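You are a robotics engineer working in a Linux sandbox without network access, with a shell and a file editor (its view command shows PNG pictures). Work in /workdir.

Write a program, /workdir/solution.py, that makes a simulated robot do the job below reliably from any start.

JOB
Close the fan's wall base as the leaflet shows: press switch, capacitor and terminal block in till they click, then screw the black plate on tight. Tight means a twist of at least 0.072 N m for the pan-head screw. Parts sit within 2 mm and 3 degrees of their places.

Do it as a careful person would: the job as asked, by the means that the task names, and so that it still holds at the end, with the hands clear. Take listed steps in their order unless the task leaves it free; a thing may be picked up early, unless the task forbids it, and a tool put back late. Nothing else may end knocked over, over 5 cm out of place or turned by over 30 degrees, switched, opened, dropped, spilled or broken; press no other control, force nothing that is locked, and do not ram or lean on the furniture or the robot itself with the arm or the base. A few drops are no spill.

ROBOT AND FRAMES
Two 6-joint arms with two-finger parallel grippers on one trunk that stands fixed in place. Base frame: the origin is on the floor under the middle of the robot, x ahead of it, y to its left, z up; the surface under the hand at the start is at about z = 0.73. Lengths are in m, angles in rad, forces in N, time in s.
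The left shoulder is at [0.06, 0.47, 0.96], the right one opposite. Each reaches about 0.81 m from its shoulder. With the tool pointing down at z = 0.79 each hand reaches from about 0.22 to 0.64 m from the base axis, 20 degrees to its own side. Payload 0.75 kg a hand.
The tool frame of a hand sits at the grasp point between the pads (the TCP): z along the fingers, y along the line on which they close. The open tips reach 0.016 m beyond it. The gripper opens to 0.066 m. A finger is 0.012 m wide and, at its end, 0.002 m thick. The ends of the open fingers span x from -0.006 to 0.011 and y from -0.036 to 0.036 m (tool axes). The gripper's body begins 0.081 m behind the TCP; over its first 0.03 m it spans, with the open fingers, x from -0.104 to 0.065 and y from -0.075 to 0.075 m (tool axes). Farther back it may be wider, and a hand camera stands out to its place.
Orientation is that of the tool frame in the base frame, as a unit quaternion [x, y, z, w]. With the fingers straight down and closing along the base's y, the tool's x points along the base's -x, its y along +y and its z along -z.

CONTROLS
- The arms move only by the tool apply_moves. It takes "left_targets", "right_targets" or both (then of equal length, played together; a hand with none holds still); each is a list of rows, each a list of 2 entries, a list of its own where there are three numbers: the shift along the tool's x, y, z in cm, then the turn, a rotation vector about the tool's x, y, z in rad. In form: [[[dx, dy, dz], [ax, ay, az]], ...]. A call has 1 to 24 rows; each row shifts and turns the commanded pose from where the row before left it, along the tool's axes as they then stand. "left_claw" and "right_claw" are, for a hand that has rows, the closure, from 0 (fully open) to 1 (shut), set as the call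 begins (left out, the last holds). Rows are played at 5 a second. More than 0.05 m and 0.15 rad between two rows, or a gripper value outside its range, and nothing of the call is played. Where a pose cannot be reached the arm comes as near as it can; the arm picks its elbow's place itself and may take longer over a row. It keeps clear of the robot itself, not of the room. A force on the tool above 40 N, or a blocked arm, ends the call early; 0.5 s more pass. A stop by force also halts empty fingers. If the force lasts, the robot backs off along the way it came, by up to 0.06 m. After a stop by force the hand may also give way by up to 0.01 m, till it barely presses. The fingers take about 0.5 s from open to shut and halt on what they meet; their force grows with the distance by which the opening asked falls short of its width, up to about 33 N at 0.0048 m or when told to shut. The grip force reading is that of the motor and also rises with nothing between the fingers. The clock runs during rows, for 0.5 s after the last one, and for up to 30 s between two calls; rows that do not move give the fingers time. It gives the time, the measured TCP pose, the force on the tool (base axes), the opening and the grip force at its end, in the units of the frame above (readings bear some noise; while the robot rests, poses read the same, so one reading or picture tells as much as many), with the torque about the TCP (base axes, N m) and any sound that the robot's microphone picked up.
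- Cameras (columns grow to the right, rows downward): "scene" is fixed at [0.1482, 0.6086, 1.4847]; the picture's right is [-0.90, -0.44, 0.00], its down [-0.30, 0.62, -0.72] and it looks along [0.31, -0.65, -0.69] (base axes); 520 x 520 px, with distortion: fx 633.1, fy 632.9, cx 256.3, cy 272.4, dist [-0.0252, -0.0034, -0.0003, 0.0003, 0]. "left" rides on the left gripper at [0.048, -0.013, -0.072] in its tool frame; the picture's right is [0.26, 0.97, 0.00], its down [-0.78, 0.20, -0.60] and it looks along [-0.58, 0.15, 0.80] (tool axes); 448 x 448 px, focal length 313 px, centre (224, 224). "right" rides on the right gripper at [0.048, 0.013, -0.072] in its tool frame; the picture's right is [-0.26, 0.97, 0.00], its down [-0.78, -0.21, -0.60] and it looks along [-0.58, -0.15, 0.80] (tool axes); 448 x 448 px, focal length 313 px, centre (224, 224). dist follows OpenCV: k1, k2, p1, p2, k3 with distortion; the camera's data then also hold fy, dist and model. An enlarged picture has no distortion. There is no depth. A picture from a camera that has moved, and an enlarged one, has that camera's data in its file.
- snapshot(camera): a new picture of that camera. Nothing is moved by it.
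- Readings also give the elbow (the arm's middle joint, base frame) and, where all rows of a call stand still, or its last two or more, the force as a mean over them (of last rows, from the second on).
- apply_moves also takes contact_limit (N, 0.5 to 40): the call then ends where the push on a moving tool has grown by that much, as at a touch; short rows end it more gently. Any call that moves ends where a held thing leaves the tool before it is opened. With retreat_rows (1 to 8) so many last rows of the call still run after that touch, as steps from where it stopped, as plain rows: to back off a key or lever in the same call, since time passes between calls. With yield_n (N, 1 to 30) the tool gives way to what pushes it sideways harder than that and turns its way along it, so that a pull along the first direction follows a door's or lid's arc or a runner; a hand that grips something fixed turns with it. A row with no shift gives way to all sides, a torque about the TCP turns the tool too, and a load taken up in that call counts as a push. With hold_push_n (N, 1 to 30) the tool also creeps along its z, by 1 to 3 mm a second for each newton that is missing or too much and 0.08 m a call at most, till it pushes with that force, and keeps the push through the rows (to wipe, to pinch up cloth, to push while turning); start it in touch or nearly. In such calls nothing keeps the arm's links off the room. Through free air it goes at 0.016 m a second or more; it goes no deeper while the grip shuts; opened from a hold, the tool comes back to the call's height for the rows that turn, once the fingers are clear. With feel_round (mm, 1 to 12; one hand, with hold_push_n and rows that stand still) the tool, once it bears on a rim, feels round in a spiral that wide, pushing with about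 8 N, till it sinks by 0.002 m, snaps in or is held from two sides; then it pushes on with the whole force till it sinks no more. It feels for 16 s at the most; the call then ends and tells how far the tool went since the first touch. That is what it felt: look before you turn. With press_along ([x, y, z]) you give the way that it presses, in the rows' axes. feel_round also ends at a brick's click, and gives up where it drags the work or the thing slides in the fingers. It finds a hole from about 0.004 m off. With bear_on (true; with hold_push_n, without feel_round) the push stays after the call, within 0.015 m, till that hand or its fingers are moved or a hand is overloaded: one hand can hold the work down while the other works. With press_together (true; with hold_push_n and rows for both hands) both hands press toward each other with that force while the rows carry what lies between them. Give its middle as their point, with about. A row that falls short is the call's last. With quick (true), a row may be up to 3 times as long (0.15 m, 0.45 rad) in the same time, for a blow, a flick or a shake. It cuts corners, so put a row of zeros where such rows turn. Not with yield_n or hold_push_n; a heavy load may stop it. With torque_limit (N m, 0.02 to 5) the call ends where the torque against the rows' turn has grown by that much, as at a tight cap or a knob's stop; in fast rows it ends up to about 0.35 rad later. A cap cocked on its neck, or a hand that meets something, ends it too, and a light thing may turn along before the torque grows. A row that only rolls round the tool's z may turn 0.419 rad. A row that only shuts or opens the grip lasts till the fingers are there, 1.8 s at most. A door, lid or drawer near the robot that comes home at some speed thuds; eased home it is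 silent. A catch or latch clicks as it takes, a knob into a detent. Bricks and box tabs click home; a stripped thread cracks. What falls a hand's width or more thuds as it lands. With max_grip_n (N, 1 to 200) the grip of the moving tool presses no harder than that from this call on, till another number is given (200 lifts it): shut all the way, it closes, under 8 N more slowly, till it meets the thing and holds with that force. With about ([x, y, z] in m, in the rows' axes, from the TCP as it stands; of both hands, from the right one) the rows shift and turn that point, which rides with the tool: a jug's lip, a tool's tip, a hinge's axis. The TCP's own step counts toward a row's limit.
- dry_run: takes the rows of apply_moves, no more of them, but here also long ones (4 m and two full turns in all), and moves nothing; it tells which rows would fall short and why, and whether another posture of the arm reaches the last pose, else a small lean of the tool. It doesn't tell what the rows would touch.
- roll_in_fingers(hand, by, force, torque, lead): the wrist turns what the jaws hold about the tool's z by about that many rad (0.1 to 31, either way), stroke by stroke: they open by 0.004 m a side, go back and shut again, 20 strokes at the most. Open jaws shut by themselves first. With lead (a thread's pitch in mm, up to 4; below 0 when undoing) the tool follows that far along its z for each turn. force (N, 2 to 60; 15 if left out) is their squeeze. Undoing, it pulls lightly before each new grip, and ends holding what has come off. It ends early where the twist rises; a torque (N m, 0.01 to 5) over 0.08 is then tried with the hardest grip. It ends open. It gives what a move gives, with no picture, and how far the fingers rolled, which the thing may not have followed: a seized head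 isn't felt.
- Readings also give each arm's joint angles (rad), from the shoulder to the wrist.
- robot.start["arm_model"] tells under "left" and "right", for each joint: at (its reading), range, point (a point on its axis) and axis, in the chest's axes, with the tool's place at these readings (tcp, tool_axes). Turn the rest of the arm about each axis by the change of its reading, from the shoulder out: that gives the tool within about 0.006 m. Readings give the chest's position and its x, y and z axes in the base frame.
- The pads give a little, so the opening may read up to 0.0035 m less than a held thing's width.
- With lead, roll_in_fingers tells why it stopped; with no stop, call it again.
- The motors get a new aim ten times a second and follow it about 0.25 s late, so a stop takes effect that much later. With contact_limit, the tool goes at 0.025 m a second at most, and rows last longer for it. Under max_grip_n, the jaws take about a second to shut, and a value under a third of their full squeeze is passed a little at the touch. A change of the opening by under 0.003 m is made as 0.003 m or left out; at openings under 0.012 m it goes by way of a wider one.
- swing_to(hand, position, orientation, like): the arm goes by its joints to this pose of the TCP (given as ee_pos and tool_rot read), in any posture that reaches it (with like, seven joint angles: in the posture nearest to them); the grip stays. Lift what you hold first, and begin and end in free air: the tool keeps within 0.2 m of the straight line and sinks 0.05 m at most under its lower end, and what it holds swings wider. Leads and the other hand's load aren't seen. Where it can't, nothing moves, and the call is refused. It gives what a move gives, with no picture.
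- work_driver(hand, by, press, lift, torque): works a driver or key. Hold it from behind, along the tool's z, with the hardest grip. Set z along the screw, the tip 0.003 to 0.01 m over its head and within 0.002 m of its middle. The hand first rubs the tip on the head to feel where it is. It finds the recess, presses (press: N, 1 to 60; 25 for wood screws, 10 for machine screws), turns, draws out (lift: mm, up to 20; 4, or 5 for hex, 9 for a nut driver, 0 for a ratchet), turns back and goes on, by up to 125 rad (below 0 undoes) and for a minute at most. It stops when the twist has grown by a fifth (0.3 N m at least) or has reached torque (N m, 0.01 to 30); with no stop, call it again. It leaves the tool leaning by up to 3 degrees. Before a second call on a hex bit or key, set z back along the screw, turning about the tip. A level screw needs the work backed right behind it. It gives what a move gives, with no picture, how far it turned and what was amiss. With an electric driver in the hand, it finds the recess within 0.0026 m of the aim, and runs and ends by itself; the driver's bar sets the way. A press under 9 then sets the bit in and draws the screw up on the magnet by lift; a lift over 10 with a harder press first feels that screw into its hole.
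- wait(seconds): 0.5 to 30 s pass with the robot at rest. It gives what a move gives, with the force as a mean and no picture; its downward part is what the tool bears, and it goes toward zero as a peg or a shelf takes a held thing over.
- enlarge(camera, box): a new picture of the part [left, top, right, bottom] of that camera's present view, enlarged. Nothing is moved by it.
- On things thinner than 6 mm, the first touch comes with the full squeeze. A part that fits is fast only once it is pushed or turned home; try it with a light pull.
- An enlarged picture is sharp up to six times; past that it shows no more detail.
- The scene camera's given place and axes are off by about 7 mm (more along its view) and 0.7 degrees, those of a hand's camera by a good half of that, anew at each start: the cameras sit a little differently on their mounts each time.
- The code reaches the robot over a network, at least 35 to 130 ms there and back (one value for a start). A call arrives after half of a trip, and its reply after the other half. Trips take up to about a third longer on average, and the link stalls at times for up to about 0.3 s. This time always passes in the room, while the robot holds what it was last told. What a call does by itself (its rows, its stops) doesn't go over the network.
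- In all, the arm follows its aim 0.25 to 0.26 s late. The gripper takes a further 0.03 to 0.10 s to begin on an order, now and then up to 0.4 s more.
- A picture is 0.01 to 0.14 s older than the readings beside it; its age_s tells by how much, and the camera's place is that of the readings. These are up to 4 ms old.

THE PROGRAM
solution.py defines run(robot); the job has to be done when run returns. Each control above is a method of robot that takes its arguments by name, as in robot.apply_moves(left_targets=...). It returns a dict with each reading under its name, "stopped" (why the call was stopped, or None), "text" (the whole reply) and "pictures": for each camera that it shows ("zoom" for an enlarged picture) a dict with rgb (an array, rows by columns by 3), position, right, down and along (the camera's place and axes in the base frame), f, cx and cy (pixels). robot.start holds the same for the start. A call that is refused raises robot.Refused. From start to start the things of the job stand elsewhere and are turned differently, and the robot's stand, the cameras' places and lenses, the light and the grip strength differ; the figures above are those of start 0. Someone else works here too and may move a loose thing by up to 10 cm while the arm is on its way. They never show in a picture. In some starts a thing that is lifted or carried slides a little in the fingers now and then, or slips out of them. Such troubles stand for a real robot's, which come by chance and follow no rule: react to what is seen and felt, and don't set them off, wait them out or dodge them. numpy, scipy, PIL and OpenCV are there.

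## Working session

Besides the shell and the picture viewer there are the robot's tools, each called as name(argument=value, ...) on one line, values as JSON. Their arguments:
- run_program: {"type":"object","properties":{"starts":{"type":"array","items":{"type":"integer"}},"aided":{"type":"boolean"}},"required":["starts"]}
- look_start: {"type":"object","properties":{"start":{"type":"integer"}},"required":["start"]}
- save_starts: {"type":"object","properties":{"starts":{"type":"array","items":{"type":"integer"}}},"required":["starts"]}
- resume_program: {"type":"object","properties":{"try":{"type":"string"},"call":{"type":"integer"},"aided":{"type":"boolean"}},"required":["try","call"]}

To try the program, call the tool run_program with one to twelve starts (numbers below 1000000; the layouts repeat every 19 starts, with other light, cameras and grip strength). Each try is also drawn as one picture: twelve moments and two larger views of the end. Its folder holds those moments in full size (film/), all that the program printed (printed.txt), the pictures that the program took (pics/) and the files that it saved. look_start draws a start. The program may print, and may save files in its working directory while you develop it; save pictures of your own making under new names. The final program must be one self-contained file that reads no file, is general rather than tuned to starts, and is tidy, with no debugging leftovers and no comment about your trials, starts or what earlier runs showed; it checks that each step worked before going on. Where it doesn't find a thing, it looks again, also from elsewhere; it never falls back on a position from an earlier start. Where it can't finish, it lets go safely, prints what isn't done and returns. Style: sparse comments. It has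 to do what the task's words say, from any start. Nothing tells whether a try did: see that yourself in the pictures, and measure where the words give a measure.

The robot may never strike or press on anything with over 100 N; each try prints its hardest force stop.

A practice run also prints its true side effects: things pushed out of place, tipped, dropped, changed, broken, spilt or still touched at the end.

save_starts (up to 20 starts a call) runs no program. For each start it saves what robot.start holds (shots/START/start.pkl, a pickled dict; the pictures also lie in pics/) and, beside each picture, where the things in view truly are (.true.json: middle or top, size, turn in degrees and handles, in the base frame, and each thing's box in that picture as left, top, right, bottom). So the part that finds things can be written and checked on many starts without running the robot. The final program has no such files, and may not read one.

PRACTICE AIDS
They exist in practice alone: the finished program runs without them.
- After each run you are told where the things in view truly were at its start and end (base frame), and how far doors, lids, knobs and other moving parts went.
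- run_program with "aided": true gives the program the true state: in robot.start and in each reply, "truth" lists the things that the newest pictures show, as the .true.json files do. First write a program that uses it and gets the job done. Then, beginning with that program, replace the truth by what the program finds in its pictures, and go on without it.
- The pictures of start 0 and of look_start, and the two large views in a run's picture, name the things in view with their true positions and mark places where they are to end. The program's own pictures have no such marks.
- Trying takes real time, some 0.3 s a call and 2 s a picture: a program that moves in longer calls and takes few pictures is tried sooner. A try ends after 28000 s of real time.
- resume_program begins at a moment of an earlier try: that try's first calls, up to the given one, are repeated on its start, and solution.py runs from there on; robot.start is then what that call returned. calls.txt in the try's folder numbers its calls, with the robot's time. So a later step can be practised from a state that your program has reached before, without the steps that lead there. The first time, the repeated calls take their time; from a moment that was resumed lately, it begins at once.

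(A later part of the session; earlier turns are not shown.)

```bash
cd /workdir && cat lib/h_hand.py lib/i_plate.py lib/j_job.py
```

```text
# Picking up and putting down

OPENING = 9 * MM


class Hand:
    """Handles the small things with the left arm."""

    def __init__(self, bench):
        self.bench, self.rig, self.arm = bench, bench.rig, bench.rig.left
        self.thing = self.hold = None

    def ease(self, kind, pose, among=True):
        """How easy each grip is on a thing at a pose: 1 at best, below 0 where it cannot be had."""
        tools, ease = pose @ kind.grips, np.full(len(kind.grips), -1.0)
        k = np.nonzero(among & (tools[:, 2, 2] < -0.55))[0]
        slack = np.minimum(self.arm.slack(tools[k]), self.arm.slack(moved(tools[k], Z * 0.045))) - 0.03
        for width in np.unique(kind.widths[k[slack > 0]]):
            chosen = (slack > 0) & (kind.widths[k] == width)
            T = tools[k[chosen]]
            ends, rest = self.rig.world.rooms(T, width + OPENING)
            wider = self.rig.world.above(carry(T, finger_points(width + OPENING + 5 * MM)[0]), False).min(1)
            margins = slack[chosen] / 0.15, (ends + kind.give) / (2.5 * MM - 0.7 * kind.give), (rest - 3 * MM) / (8 * MM)
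            least = np.minimum(np.min(margins, 0), 1)
            ease[k[chosen]] = least * np.where(least > 0, (1 - 0.3 * (wider < -kind.give)) * (0.85 - 0.15 * T[:, 2, 2]), 1)
        return ease * (1 - 0.1 * norm(carry(kind.grips, TIP[None] - BITE * Z)[:, 0]) / (6 * MM) * (kind is not SCREW))

    def clearings(self):
        """Some free, level places where a thing can be put down and taken anew."""
        world = self.rig.world
        spots = np.array([(x, y, 0) for x in np.arange(0.3, 0.62, 0.02) for y in np.arange(0.12, 0.44, 0.02)])
        rings = spots[:, None] + np.vstack([drum(r, (0,), n=20) for r in (0, 8, 17, 27)])
        levels = world.level(rings, world.wide)
        spots[:, 2] = levels[:, 0]
        board = carry(inv(self.rig.board), spots) / MM
        safe = np.where(spots[:, 2] > TABLE + MM, board[:, 1] < 370, spots[:, 1] < self.bench.home[1, 3] + 0.5)
        spots = spots[(np.ptp(world.level(rings), axis=1) < MM) & (levels.max(1) < spots[:, 2] + MM) & (spots[:, 2] < TABLE + 0.012) & safe]
        crowd = np.maximum(0, world.level(spots[:, None] + np.vstack([drum(r, (0,)) for r in (45, 70, 110)]), world.wide) - spots[:, 2:])
        chosen = []
        for spot in spots[np.argsort(crowd.mean(1) + 0.03 * norm(spots - (0.45, 0.25, TABLE)))]:
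            if len(chosen) < 3 and all(norm(spot - other) > 0.07 for other in chosen):
                chosen.append(spot)
        return chosen

    def plan(self, thing, goals, content):
        """The thing's pose, a grip on it, and where to put it on the way to a goal; None for the goal itself."""
        kind = thing.kind
        poses = [thing.pose @ spin for spin in (kind.spins if kind is SCREW and abs(thing.pose[2, 2]) > 0.9 else kind.spins[:1])]
        eases = np.array([self.ease(kind, pose) for pose in poses])
        here, spin = eases.max(0), eases.argmax(0)
        last = np.max([self.ease(kind, goal, kind.fitting) for goal in goals], 0)
        options = [(np.minimum(here, last), None)]
        if options[0][0].max() < content:
            stages = []
            for spot, (release, rest), yaw in itertools.product(self.clearings(), kind.rests, np.arange(0, 360, 20) * DEG):
                put, lying = (moved(turn(Z * yaw) @ T, spot - Z * carry(T, kind.corners)[:, 2].min()) for T in (release, rest))
                stages += [(put @ s, lying @ s) for s in (kind.spins if kind is not SCREW else kind.spins[:1])]
            takes = [self.ease(kind, lying, last > 0) for _, lying in stages]
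            onward = np.array([np.minimum(take, last).max() for take in takes])
            for (put, _), value in zip(stages, onward):
                if value > 0:
                    options.append((0.5 * np.minimum(np.minimum(here, self.ease(kind, put, here > 0)), value), put))
            if max(value.max() for value, _ in options) <= 0:
                options += [(0.2 * np.minimum(here, self.ease(kind, put, here > 0)), put) for put, _ in stages]
        values, put = max(options, key=lambda option: option[0].max())
        k = values.argmax()
        log("plan", kind.name, "direct %.2f chosen %.2f here %.2f last %.2f" % (options[0][0].max(), values[k], here.max(), last.max()),  # dbg
            "lean %.0f" % (np.arccos(-(poses[spin[k]] @ kind.grips[k])[2, 2]) / DEG), None if put is None else twist(put))  # dbg
        if values[k] <= 0:
            raise Trouble(f"the {kind.name} cannot be gripped where it lies")
        return poses[spin[k]], k, put

    def pick(self, thing, pose, k):
        rig, arm, kind = self.rig, self.arm, thing.kind
        grip, width = kind.grips[k], kind.widths[k]
        rig.travel(arm, moved(pose @ grip, Z * 0.045), gap=width + OPENING)
        rig.glide(arm, moved(pose @ grip, Z * (kind.reach + 0.006)), pace=10 * MM, rest=1)
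        shot = Shot(self.bench.robot, arm)
        spread = spread_along(pose, np.eye(4), (2 * MM, 2 * MM, 0.8 * MM, 0.01, 0.01, 0.03))
        seen, _, share = kind.refine([shot.zoom(pose[:3, 3], 1.5 * kind.size)], pose, spread, 4 * MM)
        keep(rig, shot, "pregrasp", kind=kind.name, pose=seen)  # dbg
        log("pregrasp", (seen - pose)[:3, 3] * 1000, "share %.2f" % share)  # dbg
        if share < 0.35:
            raise Trouble(f"the {kind.name} is not where it was")
        tool = moved(pose @ grip, (seen - pose)[:3, 3] * (1, 1, 0))
        tool = moved(tool, Z * np.clip(0.3 * MM - rig.world.rooms(tool[None], width + OPENING)[0][0], 0, kind.give + MM))
        rig.lower(arm, carry(tool, TIP))
        rig.jaws(arm, 0.0)
        log("grip %.1f of %.1f" % (arm.gap / MM, width / MM), (carry(arm.pose(), TIP) - carry(tool, TIP)) * 1000)  # dbg
        if not width - 4 * MM < arm.gap < width + 3 * MM:
            raise Trouble(f"the fingers did not close on the {kind.name}")
        self.thing, self.hold = thing, inv(arm.pose()) @ moved(pose, (seen - pose)[:3, 3])
        self.hold[1, 3] = inv(grip)[1, 3]
        self.bench.loose.remove(thing)
        rig.glide(arm, moved(arm.pose(), Z * 0.045), pace=10 * MM, rest=1)
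        self.check_hold()

    def check_hold(self):
        """Measure how the thing sits in the fingers."""
        arm, kind = self.arm, self.thing.kind
        shot = Shot(self.bench.robot, arm)
        pose = shot.tool @ self.hold
        view = shot.zoom(pose[:3, 3], 1.3 * kind.size)
        spread = spread_along(pose, shot.tool, (2 * MM, 0.4 * MM, 2 * MM, 0.03, 0.1, 0.04))
        seen, _, share = kind.refine([view], pose, spread, 4 * MM)
        keep(self.rig, shot, "hold", kind=kind.name, pose=seen)  # dbg
        log("hold", twist(inv(shot.tool) @ seen @ inv(self.hold))[3:] / DEG, ((inv(shot.tool) @ seen) - self.hold)[:3, 3] * 1000, "share %.2f gap %.1f" % (share, arm.gap / MM))  # dbg
        if share < 0.35 or arm.gap < 3 * MM:
            raise Trouble(f"the {kind.name} has slipped")
        self.hold = inv(shot.tool) @ seen
        arm.held = carry(self.hold, kind.corners)
        return shot

    def bring(self, pose, rise):
        """Carry the thing to some height over a pose, and look at it there."""
        self.rig.travel(self.arm, moved(pose, Z * max(rise + 0.025, 0.045)) @ inv(self.hold))
        self.rig.glide(self.arm, moved(pose, Z * rise) @ inv(self.hold), pace=10 * MM, rest=1)
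        return self.check_hold()

    def let_go(self):
        rig, arm = self.rig, self.arm
        pose = arm.pose() @ self.hold
        rig.jaws(arm, arm.gap + OPENING)
        thing, self.thing, arm.held = self.thing, None, None
        thing.pose = pose
        rig.glide(arm, moved(arm.pose(), Z * 0.045), pace=8 * MM)
        return thing

    def put_down(self, pose):
        self.bring(pose, 0.012)
        self.rig.glide(self.arm, moved(pose, Z * 0.008) @ inv(self.hold))
        self.rig.lower(self.arm, pose[:3, 3], self.hold[:3, 3], 1.5 * MM)
        self.bench.loose.insert(0, self.let_go())

    def fetch(self, kind, goals):
        """Take up a thing of a kind in a grip that lets it be fitted at one of the goals."""
        for content in (0.5, 0.15, 0.02, 0.02, 0.02):
            thing = self.bench.find(kind)
            pose, k, put = self.plan(thing, goals(), content)
            self.pick(thing, pose, k)
            if put is None:
                return max(goals(), key=lambda goal: self.ease(kind, goal, np.arange(len(kind.grips)) == k)[k])
            self.put_down(put)
        raise Trouble(f"the {kind.name} cannot be turned upright")
# The plate, which the right arm handles. Its frame is the housing's once it is in place.

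PLATE_MIDDLE = Z * PLATE_TOP * MM


def plate_edges(view, T):
    return [("dark", silhouette(view, T, LID, 5 * MM * view.scale(carry(T, PLATE_MIDDLE)))[0]), LID_EDGES[1]]


def fit_plate(views, T, sigmas, widest):
    """Fit the plate, whose spread is given about its middle."""
    lever = np.eye(6)
    lever[:3, 3:] = np.cross(PLATE_MIDDLE, np.eye(3)).T
    return fit(plate_edges, views, T, lever @ np.diag(sigmas) ** 2 @ lever.T, np.geomspace(widest, 0.7 * MM, 8))


class Plate:
    def __init__(self, bench):
        self.bench, self.rig, self.arm = bench, bench.rig, bench.rig.right
        self.pose = None

    def spot(self, near, distance):
        """Look for the plate about a place."""
        shot = self.rig.look(self.arm, near, distance)
        view = shot.whole()
        level = TABLE + (BOARD_TOP - BOSS_TOP) * MM
        poses = [flat_frame(*near[:2], yaw, level) for yaw in np.arange(0, 360, 5) * DEG]
        guess, score = match_level(view, LID[:1], "dark", poses, PLATE_TOP * MM, 0.12, 3 * MM)
        pose, _, share = fit_plate([view], guess, (0.005, 0.005, 0.003, 0.03, 0.03, 0.05), 8 * MM)
        keep(self.rig, shot, "plate", pose=pose)  # dbg
        log("plate spot", twist(pose), "score %.2f share %.2f" % (score, share))  # dbg
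        return pose if share > 0.55 else None

    def locate(self):
        rig = self.rig
        places = [carry(rig.board, (x, y, 0.012)) for x, y in ((-0.03, -0.28), (-0.1, -0.22), (0.06, -0.3), (-0.08, -0.38))]
        if self.pose is not None:
            places.insert(0, carry(self.pose, PLATE_MIDDLE))
        for place in places:
            pose, views = self.spot(place, 0.3), []
            if pose is not None:
                for side in ((-0.5, -0.5, 1), (0.3, 0.6, 1)):
                    shot = rig.look(self.arm, carry(pose, PLATE_MIDDLE), 0.24, side=side)
                    views.append(shot.whole())
                pose, _, share = fit_plate(views, pose, (0.004, 0.004, 0.004, 0.05, 0.05, 0.02), 4 * MM)
                log("plate", twist(pose) * 1000, "share %.2f" % share)  # dbg
                if share > 0.55:
                    self.pose = pose
                    return
        raise Trouble("the plate is nowhere to be seen")

    def grip_for(self, poses):
        """The grip on the hanger that suits these poses of the plate best."""
        grips = np.array([frame(np.array([0, 10, 65]) * MM, leaning(np.pi / 2, lean, roll)) @ frame(-TIP)
                          for lean in LEANS[2:-2] for roll in (0, np.pi)])
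        slack = np.min([self.arm.slack(moved(pose @ grips, Z * rise)) for pose in poses for rise in (0, 0.07)], 0)
        room = np.min([self.rig.world.room(pose @ grips, 0.045) for pose in poses], 0)
        ease = np.where((slack > 0.03) & (room > 0), np.minimum(slack, 0.2) + 0.2 * grips[:, 2, 2] ** 2, -1)
        return grips[ease.argmax()] if ease.max() > 0 else None

    def check_hold(self, hold):
        shot = Shot(self.bench.robot, self.arm)
        pose, _, share = fit_plate([shot.whole()], shot.tool @ hold, (MM, 2 * MM, MM, 0.05, 0.015, 0.02), 5 * MM)
        keep(self.rig, shot, "platehold", pose=pose)  # dbg
        log("plate hold", twist(inv(shot.tool @ hold) @ pose) * 1000, "share %.2f gap %.1f" % (share, self.arm.gap / MM))  # dbg
        if share < 0.5 or not 0.025 < self.arm.gap < 0.034:
            raise Trouble("the plate has slipped")
        self.arm.held = carry(inv(shot.tool) @ pose, LID[0][::4, :3])
        return inv(shot.tool) @ pose

    def pick(self, grip):
        rig, arm = self.rig, self.arm
        rig.travel(arm, moved(self.pose @ grip, Z * 0.05), gap=0.045)
        rig.glide(arm, moved(self.pose @ grip, Z * 0.018), pace=10 * MM, rest=1)
        pose, _, share = fit_plate([Shot(self.bench.robot, arm).whole()], self.pose, (2 * MM, 2 * MM, MM, 0.01, 0.01, 0.015), 4 * MM)
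        log("plate pregrasp", twist(inv(self.pose) @ pose) * 1000, share)  # dbg
        if share < 0.5:
            raise Trouble("the plate is not where it was")
        rig.lower(arm, carry(pose @ grip, TIP), within=1.2 * MM)
        rig.jaws(arm, 0.0)
        hold = inv(arm.pose()) @ pose
        rig.glide(arm, moved(arm.pose(), Z * 0.07), pace=10 * MM, rest=1)
        return self.check_hold(hold)

    def lay_on(self):
        rig, arm = self.rig, self.arm
        self.locate()
        grip = self.grip_for([self.pose, rig.housing])
        if grip is None:
            raise Trouble("the plate cannot be gripped where it lies")
        hold = self.pick(grip)
        rig.travel(arm, moved(rig.housing, Z * 0.04) @ inv(hold))
        hold = self.check_hold(hold)
        middle = carry(hold, PLATE_MIDDLE)
        for _ in range(4):
            rig.glide(arm, moved(rig.housing, Z * 0.02) @ inv(hold))
            rig.glide(arm, moved(rig.housing, Z * 0.012) @ inv(hold), pace=4 * MM, rest=1)
            off = twist(inv(rig.housing) @ arm.pose() @ hold)
            log("plate hover", off * 1000)  # dbg
            if abs(off[5]) < 0.007 and norm(off[3:5]) < 0.015:
                break
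        rig.lower(arm, carry(rig.housing, PLATE_MIDDLE + Z * 4 * MM), middle, 0.6 * MM)
        log("plate low", twist(inv(rig.housing) @ arm.pose() @ hold) * 1000)  # dbg
        seated = arm.joints(rig.housing @ inv(hold))
        for force in (2, 5, 8, 1):
            rig.lean_on(arm, -Z * force, middle, seated, 2)
            log("plate lean", force, twist(inv(rig.housing) @ arm.pose() @ hold) * 1000)  # dbg
        rig.jaws(arm, 0.045)
        arm.held, self.pose = None, rig.housing
        rig.glide(arm, moved(arm.pose(), Z * 0.05), pace=10 * MM)
        self.bench.closed = True
        self.bench.chart()
# The job

WORKPLACE = np.array([0.40, 0.04])
LEANS = np.arange(-45, 46, 5) * DEG


class Job:
    def __init__(self, robot):
        self.robot, self.bench = robot, Bench(robot)
        self.rig, self.hand, self.plate = self.bench.rig, Hand(self.bench), Plate(self.bench)

    def get_ready(self):
        rig = self.rig
        for arm in rig.arms:
            rig.find_lens(arm, [(self.robot.start["pictures"][arm.side], arm.gap)])
            rig.swing(arm, arm.joints(parking(arm)))
        self.bench.chart()
        for arm in (rig.right, rig.left):
            s = arm.sign
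            for distance, side, roll in ((0.36, Z, None), (0.27, Z, s * 1.57), (0.24, (-0.5, 0, 1), 0),
                                         (0.24, (0, -0.5 * s, 1), -s * 1.57), (0.22, (-0.5, -0.5 * s, 1), 3.14), (0.2, Z, None)):
                self.bench.view_housing(arm, distance, side=side, roll=roll)
            rig.park(arm)
        self.bench.home = rig.board

    def drag(self, point, across, gap, stops):
        """Slide the board by a grip on the housing, so that the housing passes through the stops."""
        rig, arm = self.rig, self.rig.right
        places = [rig.housing] + stops
        grips = np.array([frame(point, leaning(across + np.pi / 2, lean, roll)) @ frame(-TIP)
                          for lean in LEANS for roll in (0, np.pi)])
        joints = np.array([arm.solve(place @ grips) for place in places])
        slack = np.min([arm.slack(moved(place @ grips, Z * rise)) for place in places for rise in (0, 0.05)], 0)
        ease = np.minimum(slack, 0.2) + 0.2 * grips[:, 2, 2] ** 2
        ease[(rig.world.room(places[0] @ grips, gap) < 2 * MM) | ~(abs(np.diff(joints, axis=0)).max((0, 2)) < 1.5)] = -1
        if ease.max() < 0:
            raise Trouble("the housing cannot be gripped")
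        grip = grips[ease.argmax()]
        log("drag", ease.max(), np.arccos(-grip[2, 2]) / DEG)  # dbg
        rig.travel(arm, moved(places[0] @ grip, Z * 0.05), gap=gap)
        rig.glide(arm, places[0] @ grip, pace=8 * MM)
        rig.jaws(arm, 0.0)
        log("gap", arm.gap)  # dbg
        for place in stops:
            rig.glide(arm, moved(place @ grip, -Z * MM), pace=10 * MM, free=False)
        rig.jaws(arm, gap)
        place = arm.pose() @ inv(grip)
        rig.places += np.r_[place[:2, 3], yaw_of(place)] - rig.places[HOUSING]
        rig.unsettle(5 * MM, 0.08, MM)
        rig.glide(arm, moved(arm.pose(), Z * 0.05))
        self.bench.chart()

    def bring_near(self):
        y = self.rig.housing[1, 3]
        stops = [flat_frame(WORKPLACE[0] - 0.035, y), flat_frame(WORKPLACE[0], y), flat_frame(*WORKPLACE)]
        self.drag(np.array([-54.8, -15, 34]) * MM, 9.5 * DEG, 0.022, stops)
        for arm in (self.rig.right, self.rig.left):
            for side in (Z, (-0.5, -0.5 * arm.sign, 1)):
                self.bench.view_housing(arm, 0.25, side=side)
            if arm is self.rig.right:
                self.rig.park(arm)

    def set_in(self, kind):
        """Put a part into its seat."""
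        rig, hand, arm = self.rig, self.hand, self.rig.left
        goal = inv(rig.housing) @ hand.fetch(kind, lambda: [moved(rig.housing @ kind.seat @ spin, Z * 3 * MM) for spin in kind.spins])
        rise = 5 * MM - kind.corners[:, 2].min() - kind.half[2] + 8 * MM
        shot = hand.bring(rig.housing @ goal, rise)
        goal = rig.housing @ goal
        rig.glide(arm, moved(goal, Z * (rise - 3 * MM)) @ inv(hand.hold))
        foot = carry(hand.hold, -Z * kind.half[2])
        for height in np.arange(rise - 4 * MM, 3 * MM, -5 * MM):
            rig.settle(arm, carry(goal, Z * (height - kind.half[2])), foot, 0.8 * MM, 3)
            log("down", carry(inv(rig.housing), carry(arm.pose(), foot)) * 1000)  # dbg
        for force in (3, 6, 9):
            rig.lean_on(arm, -Z * force, foot)
            log("lean", force, carry(inv(rig.housing), carry(arm.pose(), foot)) * 1000)  # dbg
        rig.lean_on(arm, -Z * 0.5, foot)
        hand.let_go()
        self.bench.fitted.append(Thing(kind, kind.seat))
        self.bench.chart()

    def press_home(self, kind):
        rig, arm = self.rig, self.rig.left
        top = carry(rig.housing @ kind.seat, Z * kind.corners[:, 2].max())
        tools = np.array([frame(top, leaning(toward, lean, roll)) @ frame(-TIP) for toward in np.arange(0, 360, 15) * DEG
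                          for lean in np.arange(0, 36, 5) * DEG for roll in (0, np.pi)])
        slack = np.minimum(arm.slack(tools), arm.slack(moved(tools, Z * 0.03)))
        tool = tools[np.argmax(np.minimum(slack, 0.3) - 0.5 * np.arccos(-tools[:, 2, 2]))]
        rig.travel(arm, moved(tool, Z * 0.03), gap=0.0)
        rig.glide(arm, moved(tool, Z * 0.012), pace=8 * MM)
        rig.lower(arm, top + Z * 5 * MM)
        q = arm.joints(moved(arm.pose(), -Z * 4 * MM))
        for force in range(3, 50, 3):
            reply = rig.lean_on(arm, -Z * force, start=q, rows=1)
            log("press", force, (carry(arm.pose(), TIP) - top) * 1000, reply["left_contact_force"])  # dbg
            if "snap" in reply["text"]:
                break
        rig.lean_on(arm, -Z * 0.5)
        rig.glide(arm, moved(arm.pose(), Z * 0.04))
```

```bash
cd /workdir && cat lib/z_dev.py mk.py ed.py tmp/dv.py tmp/x4.py tmp/x5.py tmp/x7.py tmp/x9.py
```

```text
import os, pickle, sys, time
np.set_printoptions(suppress=True, linewidth=200, precision=2)
LOGF = [None]
def log(*a):
    print(*[round(float(x), 3) if isinstance(x, (float, np.floating)) else x for x in a], file=LOGF[0] or sys.stdout, flush=True)
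def overlay(view, points=(), k=1.5, im=None, col=(255, 0, 0)):
    if im is None: im = cv2.resize(np.clip(view.rgb, 0, 255).astype(np.uint8), None, fx=k, fy=k, interpolation=cv2.INTER_CUBIC)
    if len(points):
        for u, v in (view.project(points) + .5) * k - .5:
            if 0 <= u < im.shape[1] - 1 and 0 <= v < im.shape[0] - 1: cv2.circle(im, (int(u * 8), int(v * 8)), 9, col, -1, cv2.LINE_AA, 3)
    return im
def sheet(name, ims, cols=4):
    ims = list(ims)
    while len(ims) % cols: ims.append(ims[0] * 0)
    cv2.imwrite(name, np.vstack([np.hstack(ims[i:i + cols]) for i in range(0, len(ims), cols)])[..., ::-1])
KEPT = []; TRUTH = {}
def keep(rig, s, tag, **more):
    KEPT.append(dict(tag=tag, side=s.arm.side, q=s.q, gap=s.gap, tool=s.tool, places=rig.places.copy(), mount=s.arm.mount, errors=s.arm.errors,
        views=[dict(rgb=np.clip(v.rgb * s.arm.white + .5, 0, 255).astype(np.uint8), f=v.f, cx=v.centre[0] + .5, cy=v.centre[1] + .5, pose=v.pose) for v in s.views], truth=SPY[0].truth if SPY[0] else None, white=s.arm.white, **more))
SPY = [None]
class Spy:
    """Wraps the robot: counts calls, remembers the truth, logs sounds and stops."""
    def __init__(self, robot):
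        self.robot, self.start, self.Refused, self.n, self.truth, self.time = robot, robot.start, robot.Refused, 0, robot.start.get('truth'), 0; SPY[0] = self
    def __getattr__(self, name):
        def call(**k):
            self.n += 1; r = getattr(self.robot, name)(**k)
            if r.get('truth'): self.truth = r['truth']
            self.time = r.get('time', self.time); self.last = r
            extra = [l for l in r['text'].splitlines() if l.strip() and not l.startswith(('left_', 'right_', 'time', 'chest', 'truth', 'left joints', 'right joints')) and name not in ('snapshot', 'enlarge')]
            if extra and VERBOSE[0]: log('  [%d %s t=%.0f]' % (self.n, name, self.time), ' / '.join(extra)[:400])
            return r
        return call
VERBOSE = [True]
def save(job, name):
    import io
    class P(pickle.Pickler):
        def persistent_id(self, o):
            if isinstance(o, Spy): return 'robot'
            if isinstance(o, World): return 'world'
            if isinstance(o, Kind): return o.name
            if isinstance(o, View): return 'view'
            if isinstance(o, type) and o.__name__ in globals() and o is globals()[o.__name__] and o.__module__ not in ('numpy', 'builtins'): return 'class ' + o.__name__
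    f = io.BytesIO(); P(f).dump(job); open(name + '.ck', 'wb').write(f.getvalue()); log('checkpoint', name, 'call', SPY[0].n, 'time', SPY[0].time)
def restore(robot):
    import io, base64
    class U(pickle.Unpickler):
        def persistent_load(self, k):
            if k.startswith('class '): return globals()[k[6:]]
            return {'robot': robot, 'world': None, 'view': None, **{o.name: o for o in globals().values() if isinstance(o, Kind)}}[k]
    job = U(io.BytesIO(base64.b64decode(STATE))).load()
    for shot, *_ in job.rig.sightings: shot.views = []
    job.bench.chart(); return job
"""mk.py [--final] [extra files]: concatenates lib/[a-y]_*.py (+extras) into solution.py (or OUT=...)"""
import sys,glob,re,os
args=sys.argv[1:]; final='--final' in args; args=[a for a in args if a!='--final']
ck=[a for a in args if a.endswith('.ck')]; args=[a for a in args if a not in ck]
files=sorted(glob.glob('/workdir/lib/[a-y]_*.py'))+([] if final else ['/workdir/lib/z_dev.py'])+args
out='\n'.join(open(f).read().rstrip('\n')+'\n\n' for f in files)
import base64
if not final: out+='STATE=%r\n'%(base64.b64encode(open(ck[0],'rb').read()) if ck else None)
if final: out=''.join(l for l in out.splitlines(True) if not l.rstrip().endswith('# dbg'))
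open(os.environ.get('OUT','/workdir/solution.py'),'w').write(out.rstrip('\n')+'\n')
def sub(p,*pairs):
    p='/workdir/lib/'+p if '/' not in p else p; s=open(p).read()
    for a,b in zip(pairs[::2],pairs[1::2]):
        assert s.count(a)==1,(p,a,s.count(a)); s=s.replace(a,b)
    open(p,'w').write(s)
def redef(p,name,text):
    """replace a def/class (by its header start) with text"""
    p='/workdir/lib/'+p; L=open(p).read().split('\n'); i=[k for k,l in enumerate(L) if l.lstrip().startswith(name)]; assert len(i)==1,(name,i); i=i[0]
    ind=len(L[i])-len(L[i].lstrip()); j=i+1
    while j<len(L) and (not L[j].strip() or len(L[j])-len(L[j].lstrip())>ind): j+=1
    while not L[j-1].strip(): j-=1
    if not text.strip():
        while j<len(L) and not L[j].strip(): j+=1
        L[i:j]=[]
    else: L[i:j]=text.strip('\n').split('\n')
    open(p,'w').write('\n'.join(L).rstrip('\n')+'\n')
IMS=[]
def peek(rig,P,tag,r=0.02,move=None,arm=None,d=(0.17,0.21,0.25,0.3)):
    arm=arm or rig.right
    if move is not None:
        for dist in d:
            try: rig.look(arm,P,dist,side=move); break
            except Trouble: pass
    s=Shot(rig.robot,arm); v=s.zoom(P,r); keep(rig,s,tag)
    im=overlay(v,k=1); im=(255*(im/255.)**.7).astype(np.uint8); cv2.putText(im,tag,(5,20),0,.7,(255,0,0),2); IMS.append(im); return s
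def truth(rig,near=None):
    for t in SPY[0].truth or []:
        if 'screw' in str(t.get('name')) and 'driver' not in str(t.get('name')): log('   truth',t)
def run(robot):
    LOGF[0]=open('out.txt','w'); robot=Spy(robot); job=restore(robot) if STATE else Job(robot)
    try: main(robot,job,job.rig)
    except Exception:
        import traceback; log(traceback.format_exc())
    finally:
        if IMS: sheet('sheet.png',IMS,3 if len(IMS)<10 else 4)
        pickle.dump(KEPT,open('log.pkl','wb')); log('end',robot.n,robot.time)
def run(robot):
    LOGF[0]=open('out.txt','w'); robot=Spy(robot); job=Job(robot); rig=job.rig
    try:
        job.get_ready(); job.bring_near(); log('dragged',rig.places,robot.n,robot.time)
        job.bench.survey((*PARTS,SCREW)); save(job,'surveyed')
        for kind in PARTS:
            job.set_in(kind); job.press_home(kind); log('done',kind.name,robot.n,robot.time)
        P=carry(rig.housing,Z*.04); s=rig.look(rig.left,P,.2,side=(-.6,.3,1)); s.zoom(P,.1); keep(rig,s,'set')
        rig.park(rig.left); save(job,'parts')
        job.bench.view_housing(rig.right,.22); job.plate.lay_on()
        for side in (Z,(-1,-.3,1)):
            job.bench.view_housing(rig.right,.24,side=side)
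        save(job,'plate')
    except Exception:
        import traceback; log(traceback.format_exc())
    finally:
        pickle.dump(KEPT,open('log.pkl','wb')); log('end',robot.n,robot.time)
def main(robot,job,rig):
    hand=job.hand; arm=rig.left
    tip=carry(hand.hold,-Z*8.2*MM); hole=carry(rig.housing,np.array([*BOSSES[0],PLATE_TOP])*MM)
    peek(rig,hole+Z*.006,'hover',move=(-0.8,-1,0.5))
    for h in (3,1.5):
        rig.settle(arm,hole+Z*h*MM,tip,0.4*MM,5)
        log('h',h,(carry(arm.pose(),tip)-hole)*1000)
    peek(rig,hole+Z*.006,'low')
    s=Shot(robot,arm); v=s.zoom(hole,.018); keep(rig,s,'own'); IMS.append(overlay(v,np.vstack([carry(s.tool@hand.hold,SCREW.corners),hole+drum(3,(0,))]),k=1))
    save(job,'low')
    for force in (2,4,6):
        rig.lean_on(arm,-Z*force,tip); log('lean',force,(carry(arm.pose(),tip)-hole)*1000)
        peek(rig,hole+Z*.006,'lean%d'%force)
    truth(rig)
    rig.lean_on(arm,-Z*1,tip)
    save(job,'in')
    rig.jaws(arm,arm.gap+0.005); peek(rig,hole+Z*.006,'open')
    hand.let_go(); peek(rig,hole+Z*.006,'gone'); truth(rig)
    save(job,'released')
def stroke(rig,arm,to,gap,wait):
    c=arm.aim(arm.q,np.zeros(6)); e=c.copy(); e[5]=to
    r=rig.play({arm:[c]*wait+[e]},gap=gap,rest=2); arm.lead=np.zeros(6); return r
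def tr(robot):
    return [(t['centre'],t['yaw'],t['tilt']) for t in robot.truth if t['name']=='pan-head screw' and t['centre'][2]>.77 or 'housing' in t['name']]
def main(robot,job,rig):
    hand=job.hand; arm=rig.left; rig.park(rig.right)
    hole=carry(rig.housing,np.array([*BOSSES[0],PLATE_TOP])*MM); P=Z*0.0154
    def st(tag,r): log('%-6s'%tag,(carry(arm.pose(),P)-hole)*1000,'q6 %.3f lag %.1f gap %.1f sq %.1f'%(arm.q[5],(arm.command-arm.q)[5]*1000,arm.gap*1000,arm.squeeze),r['left_contact_force'],r['left_ft_torque'])
    def pic(h):
        s=Shot(robot,arm); v=s.zoom(hole,.014); keep(rig,s,'head',h=h,hole=hole); IMS.append(overlay(v,hole+drum(3.4,(h+4.2,)),k=1)); log('      ',tr(robot))
    turned=0
    st('back',stroke(rig,arm,2.9,0.018,3))
    for i in range(22):
        h=max(0,6-turned/2/np.pi*0.8)
        rig.settle(arm,hole+Z*(h+1.2)*MM,P,0.6*MM,3)
        log('before %.1f'%h,(carry(arm.pose(),P)-hole)*1000)
        pic(h)
        by=5.7 if h>2.2 else 1.4
        st('fwd%d'%i,stroke(rig,arm,2.9-by,0.0,4)); turned+=by
        st('back',stroke(rig,arm,2.9,0.016,3))
        if i in(5,): save(job,'s%d'%i)
    save(job,'end')
def main(robot,job,rig):
    hand=job.hand; arm=rig.left; rig.park(rig.right)
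    hole=carry(rig.housing,np.array([*BOSSES[0],PLATE_TOP])*MM); P=np.array([3.0,0,15.4])*MM
    for grip in (0,200,200,200,16):
        rig.jaws(arm,0.018)
        rig.glide(arm,moved(arm.pose(),Z*.012)); rig.lower(arm,hole+Z*7.0*MM,P,0.5*MM)
        if grip: rig.play({arm:[arm.aim(arm.q,np.zeros(6))]*7},gap=0.0,max_grip_n=grip)
        else: rig.play({arm:[arm.aim(arm.q,np.zeros(6))]*2})
        q=arm.q.copy(); log('grip',grip,arm.gap,arm.squeeze)
        for f in ([1,2,3,4,5] if not grip else range(3,45,3)):
            try: r=rig.lean_on(arm,-Z*f,P,q,1)
            except Trouble as t: log(t); break
            log('   ',f,(carry(arm.pose(),P)-hole)*1000,r['left_contact_force'],'gap %.1f'%(arm.gap*1000))
            if (carry(arm.pose(),P)-hole)[2]<3*MM: break
        rig.play({arm:[arm.aim(arm.q,np.zeros(6))]*2})
```

View /workdir/start0/pics/000_scene.png

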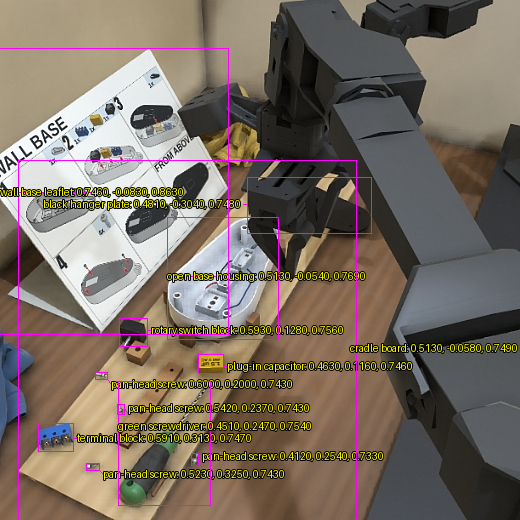

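```bash
cd /workdir && for r in 009 011 018 022 030; do for d in runs/${r}_*; do echo $d $(stat -c '%w | %y' $d | cut -c12-19,50-58) $(wc -l < $d/calls.txt) $(ls $d/pics | wc -l); done; done; ls -la --time-style=full-iso runs/018_start2 runs/018_start12 | head -40; cat tmp/ld.py tmp/t26.py; df -h /workdir | tail -1
```

```text
runs/009_start1 14:20:4514:24:24. 167 118
runs/009_start12 14:20:4614:24:23. 172 118
runs/009_start2 14:20:4514:24:24. 168 118
runs/011_start0 14:34:5514:38:31. 121 134
runs/011_start12 14:34:5614:38:16. 118 134
runs/011_start2 14:34:5614:38:20. 114 134
runs/018_start12 15:27:2315:32:33. 179 198
runs/018_start2 15:27:2315:32:39. 173 198
runs/022_start12 16:03:5716:16:44. 389 206
runs/030_start12 17:09:1917:15:11. 581 38
runs/018_start12:
total 35376
drwxr-xr-x  4 agent agent     4096 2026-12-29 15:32:33.889286306 +0000 .
drwxr-xr-x 41 agent agent     4096 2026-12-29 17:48:58.005631498 +0000 ..
-rw-r--r--  1 agent agent     3797 1970-01-01 00:00:00.000000000 +0000 calls.txt
drwxr-xr-x  2 agent agent     4096 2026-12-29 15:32:33.825286303 +0000 film
-rw-r--r--  1 agent agent  1122016 1970-01-01 00:00:00.000000000 +0000 film.png
-rw-r--r--  1 agent agent 35010506 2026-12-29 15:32:17.093285598 +0000 log.pkl
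-rw-r--r--  1 agent agent     8601 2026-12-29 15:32:17.093285598 +0000 out.txt
drwxr-xr-x  2 agent agent    12288 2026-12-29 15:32:11.989285382 +0000 pics
-rw-r--r--  1 agent agent        0 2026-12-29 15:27:23.546379637 +0000 printed.txt
-rw-r--r--  1 agent agent    48674 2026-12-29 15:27:23.232906273 +0000 solution.py

runs/018_start2:
total 35200
drwxr-xr-x  4 agent agent     4096 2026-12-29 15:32:39.385286538 +0000 .
drwxr-xr-x 41 agent agent     4096 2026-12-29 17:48:58.005631498 +0000 ..
-rw-r--r--  1 agent agent     3656 1970-01-01 00:00:00.000000000 +0000 calls.txt
drwxr-xr-x  2 agent agent     4096 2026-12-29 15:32:39.357286537 +0000 film
-rw-r--r--  1 agent agent   944611 1970-01-01 00:00:00.000000000 +0000 film.png
-rw-r--r--  1 agent agent 35010043 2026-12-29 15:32:22.117285810 +0000 log.pkl
-rw-r--r--  1 agent agent     8054 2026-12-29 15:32:22.117285810 +0000 out.txt
drwxr-xr-x  2 agent agent    12288 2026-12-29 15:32:18.261988074 +0000 pics
-rw-r--r--  1 agent agent        0 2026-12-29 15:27:23.745249589 +0000 printed.txt
-rw-r--r--  1 agent agent    48674 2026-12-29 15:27:23.449943468 +0000 solution.py
from meas import *
def load(run,tags,rel=True):
    out=[]
    for d in pickle.load(open(f'/workdir/runs/{run}/log.pkl','rb')):
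        if d['tag'] in tags:
            vs=[View(p,p['pose']) for p in d['views']]
            for v in vs:
                v.hide_fingers(d['tool'],d['gap'],.001)
                if rel: v.pose=inv(flat_frame(*d['places'][0]))@v.pose
            out.append(vs)
    return out
def grid(im,xs,ys,pitch,step=20):
    for x in range(int(np.ceil(xs[0]/step))*step,xs[1],step):
        u=int((x-xs[0])/pitch); cv2.line(im,(u,0),(u,6),(0,255,0)); cv2.putText(im,str(x),(u-10,18),0,.35,(0,255,0))
    for y in range(int(np.ceil(ys[0]/step))*step,ys[1],step):
        u=int((ys[1]-y)/pitch); cv2.line(im,(0,u),(6,u),(0,255,0)); cv2.putText(im,str(y),(8,u+4),0,.35,(0,255,0))
    return im
KINDS={'switch':'SWITCH','capac':'CAPACITOR','terminal':'TERMINAL','head screw':'SCREW'}
def closes(run):
    """yields (kind, truth dict, [[whole,zoom]...], record)"""
    L=[d for d in pickle.load(open(f'/workdir/runs/{run}/log.pkl','rb')) if d['tag']=='close']
    for i in range(0,len(L)-2,3):
        t=L[i]['thing']; kind=[globals()[v] for k,v in KINDS.items() if k in t['name']][0]; V=[]
        for d in L[i:i+3]:
            vs=[View(p,p['pose']) for p in d['views']]
            for v in vs: v.hide_fingers(d['tool'],d['gap'],.0007)
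            V.append(vs)
        yield kind,t,V,L[i]
def crop(v,c,r,n=200,pts=(),gamma=.7):
    u=v.project(c); k=n/(v.scale(c)*2*r); M=np.array([[k,0,n/2-k*u[0]],[0,k,n/2-k*u[1]]])
    im=cv2.warpAffine((255*(np.clip(v.rgb,0,255)/255)**gamma).astype(np.uint8),M,(n,n),flags=cv2.INTER_CUBIC)
    if len(pts):
        for a,b in v.project(pts)*k+M[:,2]:
            if 0<=a<n and 0<=b<n: cv2.circle(im,(int(a*8),int(b*8)),5,(255,0,0),-1,cv2.LINE_AA,3)
    return im
from ld import *
class R: start=pickle.load(open('shots/2/start.pkl','rb'))
job=Job(R()); b=job.bench; rig=job.rig
for run,hy in (('018_start2',(.52,-.19)),('018_start12',(.55,-.05))):
    C=list(closes(run)); rig.places=C[0][3]['places']; b.home=flat_frame(*hy)
    b.loose=[Thing(k,k.search([v[1] for v in V],np.array(t['centre']),(.014,.014,.008))[0]) for k,t,V,d in C]
    for th in b.loose[:3]:
        b.chart(th); t0=time.time(); k=th.kind
        job.hand.plan(th,[moved(rig.housing@k.seat@s,Z*.003) for s in k.spins]); print(time.time()-t0)
/dev/vda        252G  3.1G   79G   4% /
```

```bash
cd /workdir && ls runs/030_start12 runs/024_start12 && head -c 5000 runs/030_start12/out.txt
```

```text
runs/024_start12:
calls.txt
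film
film.png
in.ck
log.pkl
low.ck
out.txt
pics
printed.txt
released.ck
sheet.png
solution.py

runs/030_start12:
calls.txt
film
film.png
log.pkl
out.txt
pics
printed.txt
s5.ck
sheet.png
solution.py
back   [-0.39 -0.54  3.5 ] q6 2.894 lag 5.8 gap 16.6 sq 0.1 [3.2, -3.6, -1.2] [0.04, 0.08, -0.13]
before 6.0 [0.53 0.46 7.52]
       [([0.384, 0.118, 0.792], 149.0, 0), ([0.422, 0.013, 0.769], -93.0, 0)]
fwd0   [0.85 0.48 7.01] q6 -2.799 lag -0.7 gap 7.4 sq 32.7 [0.5, 0.0, -0.1] [-0.11, -0.16, 0.08]
back   [ 1.36 -0.85  7.33] q6 2.885 lag 15.0 gap 16.3 sq 0.2 [1.2, -1.4, -1.2] [-0.04, -0.01, -0.06]
before 5.3 [-0.23  0.64  6.45]
       [([0.384, 0.118, 0.791], -177.0, 0), ([0.422, 0.013, 0.769], -93.0, 0)]
fwd1   [-0.28  0.58  6.43] q6 -2.796 lag -3.7 gap 7.4 sq 32.9 [-2.0, 2.1, 0.8] [-0.19, -0.12, 0.05]
back   [0.06 0.21 6.57] q6 2.896 lag 3.9 gap 16.3 sq 0.1 [0.1, -1.5, -2.0] [-0.03, 0.0, -0.07]
before 4.5 [0.06 0.21 6.57]
       [([0.384, 0.118, 0.79], -142.0, 0), ([0.422, 0.013, 0.769], -93.0, 0)]
fwd2   [0.13 0.64 6.47] q6 -2.793 lag -7.4 gap 7.8 sq 33.1 [0.7, -1.5, -0.7] [0.03, 0.05, 0.1]
back   [ 0.87 -0.3   6.83] q6 2.890 lag 9.8 gap 15.9 sq 0.0 [1.9, -3.0, -1.0] [0.06, 0.11, -0.05]
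before 3.8 [ 0.84 -0.25  5.38]
       [([0.384, 0.118, 0.79], -108.0, 0), ([0.422, 0.014, 0.769], -93.0, 0)]
fwd3   [2.05 0.77 4.93] q6 -2.800 lag -0.5 gap 7.4 sq 32.6 [3.8, -4.2, 0.1] [0.08, 0.14, 0.15]
back   [2.08 0.79 4.99] q6 2.894 lag 5.6 gap 16.3 sq 0.0 [1.0, 0.7, -2.0] [-0.05, -0.02, -0.08]
before 3.1 [ 0.56 -1.48  5.69]
       [([0.384, 0.119, 0.789], -76.0, 0), ([0.422, 0.014, 0.769], -93.0, 0)]
fwd4   [ 1.85 -0.59  5.26] q6 -2.801 lag 0.9 gap 7.4 sq 32.7 [-0.3, -0.7, -0.2] [0.0, -0.08, 0.07]
back   [ 1.55 -0.54  5.57] q6 2.892 lag 8.0 gap 16.3 sq 0.1 [-1.2, 0.2, -1.3] [-0.11, -0.07, -0.06]
before 2.4 [0.04 0.09 3.65]
       [([0.384, 0.118, 0.788], -45.0, 0), ([0.422, 0.013, 0.769], -93.0, 0)]
fwd5   [1.26 0.16 3.65] q6 -2.798 lag -2.3 gap 7.4 sq 33.2 [0.6, -1.0, 0.5] [-0.15, -0.07, 0.12]
back   [ 1.65 -0.08  3.58] q6 2.892 lag 7.8 gap 16.3 sq 0.1 [3.3, -3.3, -1.4] [0.01, 0.08, -0.05]
checkpoint s5 call 35 time 920.9
before 1.6 [-0.02  0.26  2.39]
       [([0.385, 0.118, 0.787], -9.0, 0), ([0.423, 0.013, 0.769], -93.0, 0)]
fwd6   [-0.01 -0.06  2.27] q6 1.494 lag 5.9 gap 7.8 sq 33.1 [2.1, -1.8, -0.5] [0.12, 0.01, 0.05]
back   [0.05 0.26 2.38] q6 2.889 lag 11.1 gap 15.9 sq 0.1 [-1.2, 0.6, -1.3] [-0.1, -0.02, -0.04]
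before 1.5 [0.05 0.26 2.38]
       [([0.384, 0.117, 0.787], -90.0, 0), ([0.422, 0.013, 0.769], -92.0, 0)]
fwd7   [0.17 0.03 2.81] q6 1.503 lag -3.0 gap 7.4 sq 32.6 [-2.3, 1.9, -0.3] [-0.12, 0.0, 0.13]
back   [ 1.46 -0.85  3.48] q6 2.892 lag 7.9 gap 16.3 sq 0.2 [2.0, -3.0, -1.7] [-0.05, 0.01, -0.06]
before 1.3 [ 0.45 -0.09  3.  ]
       [([0.384, 0.118, 0.787], -168.0, 0), ([0.422, 0.013, 0.769], -93.0, 0)]
fwd8   [-1.05 -1.2   2.86] q6 1.501 lag -1.3 gap 7.0 sq 33.0 [-0.7, 0.4, -0.2] [-0.06, 0.11, 0.17]
back   [-0.36 -1.25  3.36] q6 2.889 lag 11.1 gap 16.3 sq 0.1 [-0.2, 0.7, -1.3] [-0.08, -0.11, -0.1]
before 1.1 [ 0.33 -0.75  2.34]
       [([0.385, 0.118, 0.787], 142.0, 0), ([0.423, 0.013, 0.769], -93.0, 0)]
fwd9   [-0.85 -1.38  3.19] q6 1.502 lag -1.6 gap 7.0 sq 32.7 [-3.7, 4.0, -0.3] [-0.08, 0.0, 0.19]
back   [ 0.02 -2.04  3.31] q6 2.890 lag 9.7 gap 16.3 sq 0.1 [2.3, -1.2, -1.4] [-0.05, -0.03, -0.07]
before 0.9 [-0.1   0.6   2.11]
       [([0.385, 0.118, 0.787], 140.0, 0), ([0.423, 0.013, 0.769], -93.0, 0)]
fwd10  [ 0.22 -0.41  2.62] q6 1.494 lag 5.8 gap 7.4 sq 32.6 [2.0, -3.1, 0.8] [0.12, 0.02, 0.04]
back   [ 0.55 -0.92  3.43] q6 2.885 lag 14.7 gap 16.3 sq 0.1 [1.4, -0.9, -0.8] [0.05, 0.03, -0.08]
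before 0.8 [-0.19 -0.18  2.19]
       [([0.386, 0.119, 0.787], 139.0, 0), ([0.423, 0.014, 0.769], -93.0, 0)]
fwd11  [-0.11 -0.7   2.67] q6 1.501 lag -1.2 gap 7.4 sq 32.9 [-0.3, -1.0, -0.2] [0.0, 0.09, 0.12]
back   [ 0.23 -1.47  3.45] q6 2.892 lag 7.9 gap 16.3 sq 0.0 [0.4, -0.1, -1.4] [-0.01, 0.01, -0.09]
before 0.6 [-0.27 -0.19  2.18]
       [([0.385, 0.118, 0.787], 139.0, 0), ([0.422, 0.013, 0.769], -94.0, 0)]
fwd12  [ 0.31 -0.07  2.44] q6 1.503 lag -3.2 gap 7.8 sq 32.8 [3.5, -3.9, -0.8] [0.08, 0.13, 0.19]
back   [ 0.52 -0.42  2.59] q6 2.889 lag 10.8 gap 15.9 sq 0.1 [-1.0, -0.1, -1.3] [-0.07, -0.09, -0.02]
before 0.4 [ 0.32 -0.22  2.19]
       [([0.385, 0.118, 0.787], 138.0, 0), ([0.422, 0.013, 0.769], -93.0, 0)]
fwd13  [-0.74 -2.03  2.39] q6 1.501 lag -1.5 gap 7.8 sq 32.9 [0.1, -2.6, 0.1] [-0.01, 0.09, 0.14]
back   [ 0.51 -3.29  2.76] q6 2.887 lag 12.8 gap 15.5 sq 0.0 [2.4, -3.4, -1.6] [0.11, 0.03, -0.09]
before 0.2 [0.72 0.51 2.2 ]
       [([0.385, 0.118, 0.787], 138.0, 0), ([0.422, 0.013, 0.769], -93.0, 0)]
fwd14  [2.68 1.71 2.73] q6 1.497 lag 2.6 gap 7.8 sq 33.0 [1.5, -1.1, 0.0] [-0.02, 0.02, 0.17]
back   [3.98 0.38 3.41] q6 2.883 lag 16.7 gap 15.5 sq 0.1 [3.9, -3.8, -1.2] [0.14, 0.04, -0.15]
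before 0.0 [2.27 2.14 2.07]
       [([0.386, 0.118, 0.787], 137.0, 0), ([0.422, 0.013, 0.769], -94.0, 0)]
fwd15  [2.79 1.93 2.69] q6 1.503 lag -3.0 gap 7.8 sq 32.7 [-0.6, 0.0, 0.1] [0.01, 0.03, 0.16]
back   [3.55 0.38 3.52] q6 2.880 lag 20.4 gap 15.5 sq 0.0 [0.9, -1.5, -0.9] [0.05, -0.01, -0.16]
before 0.0 [2.3 
```

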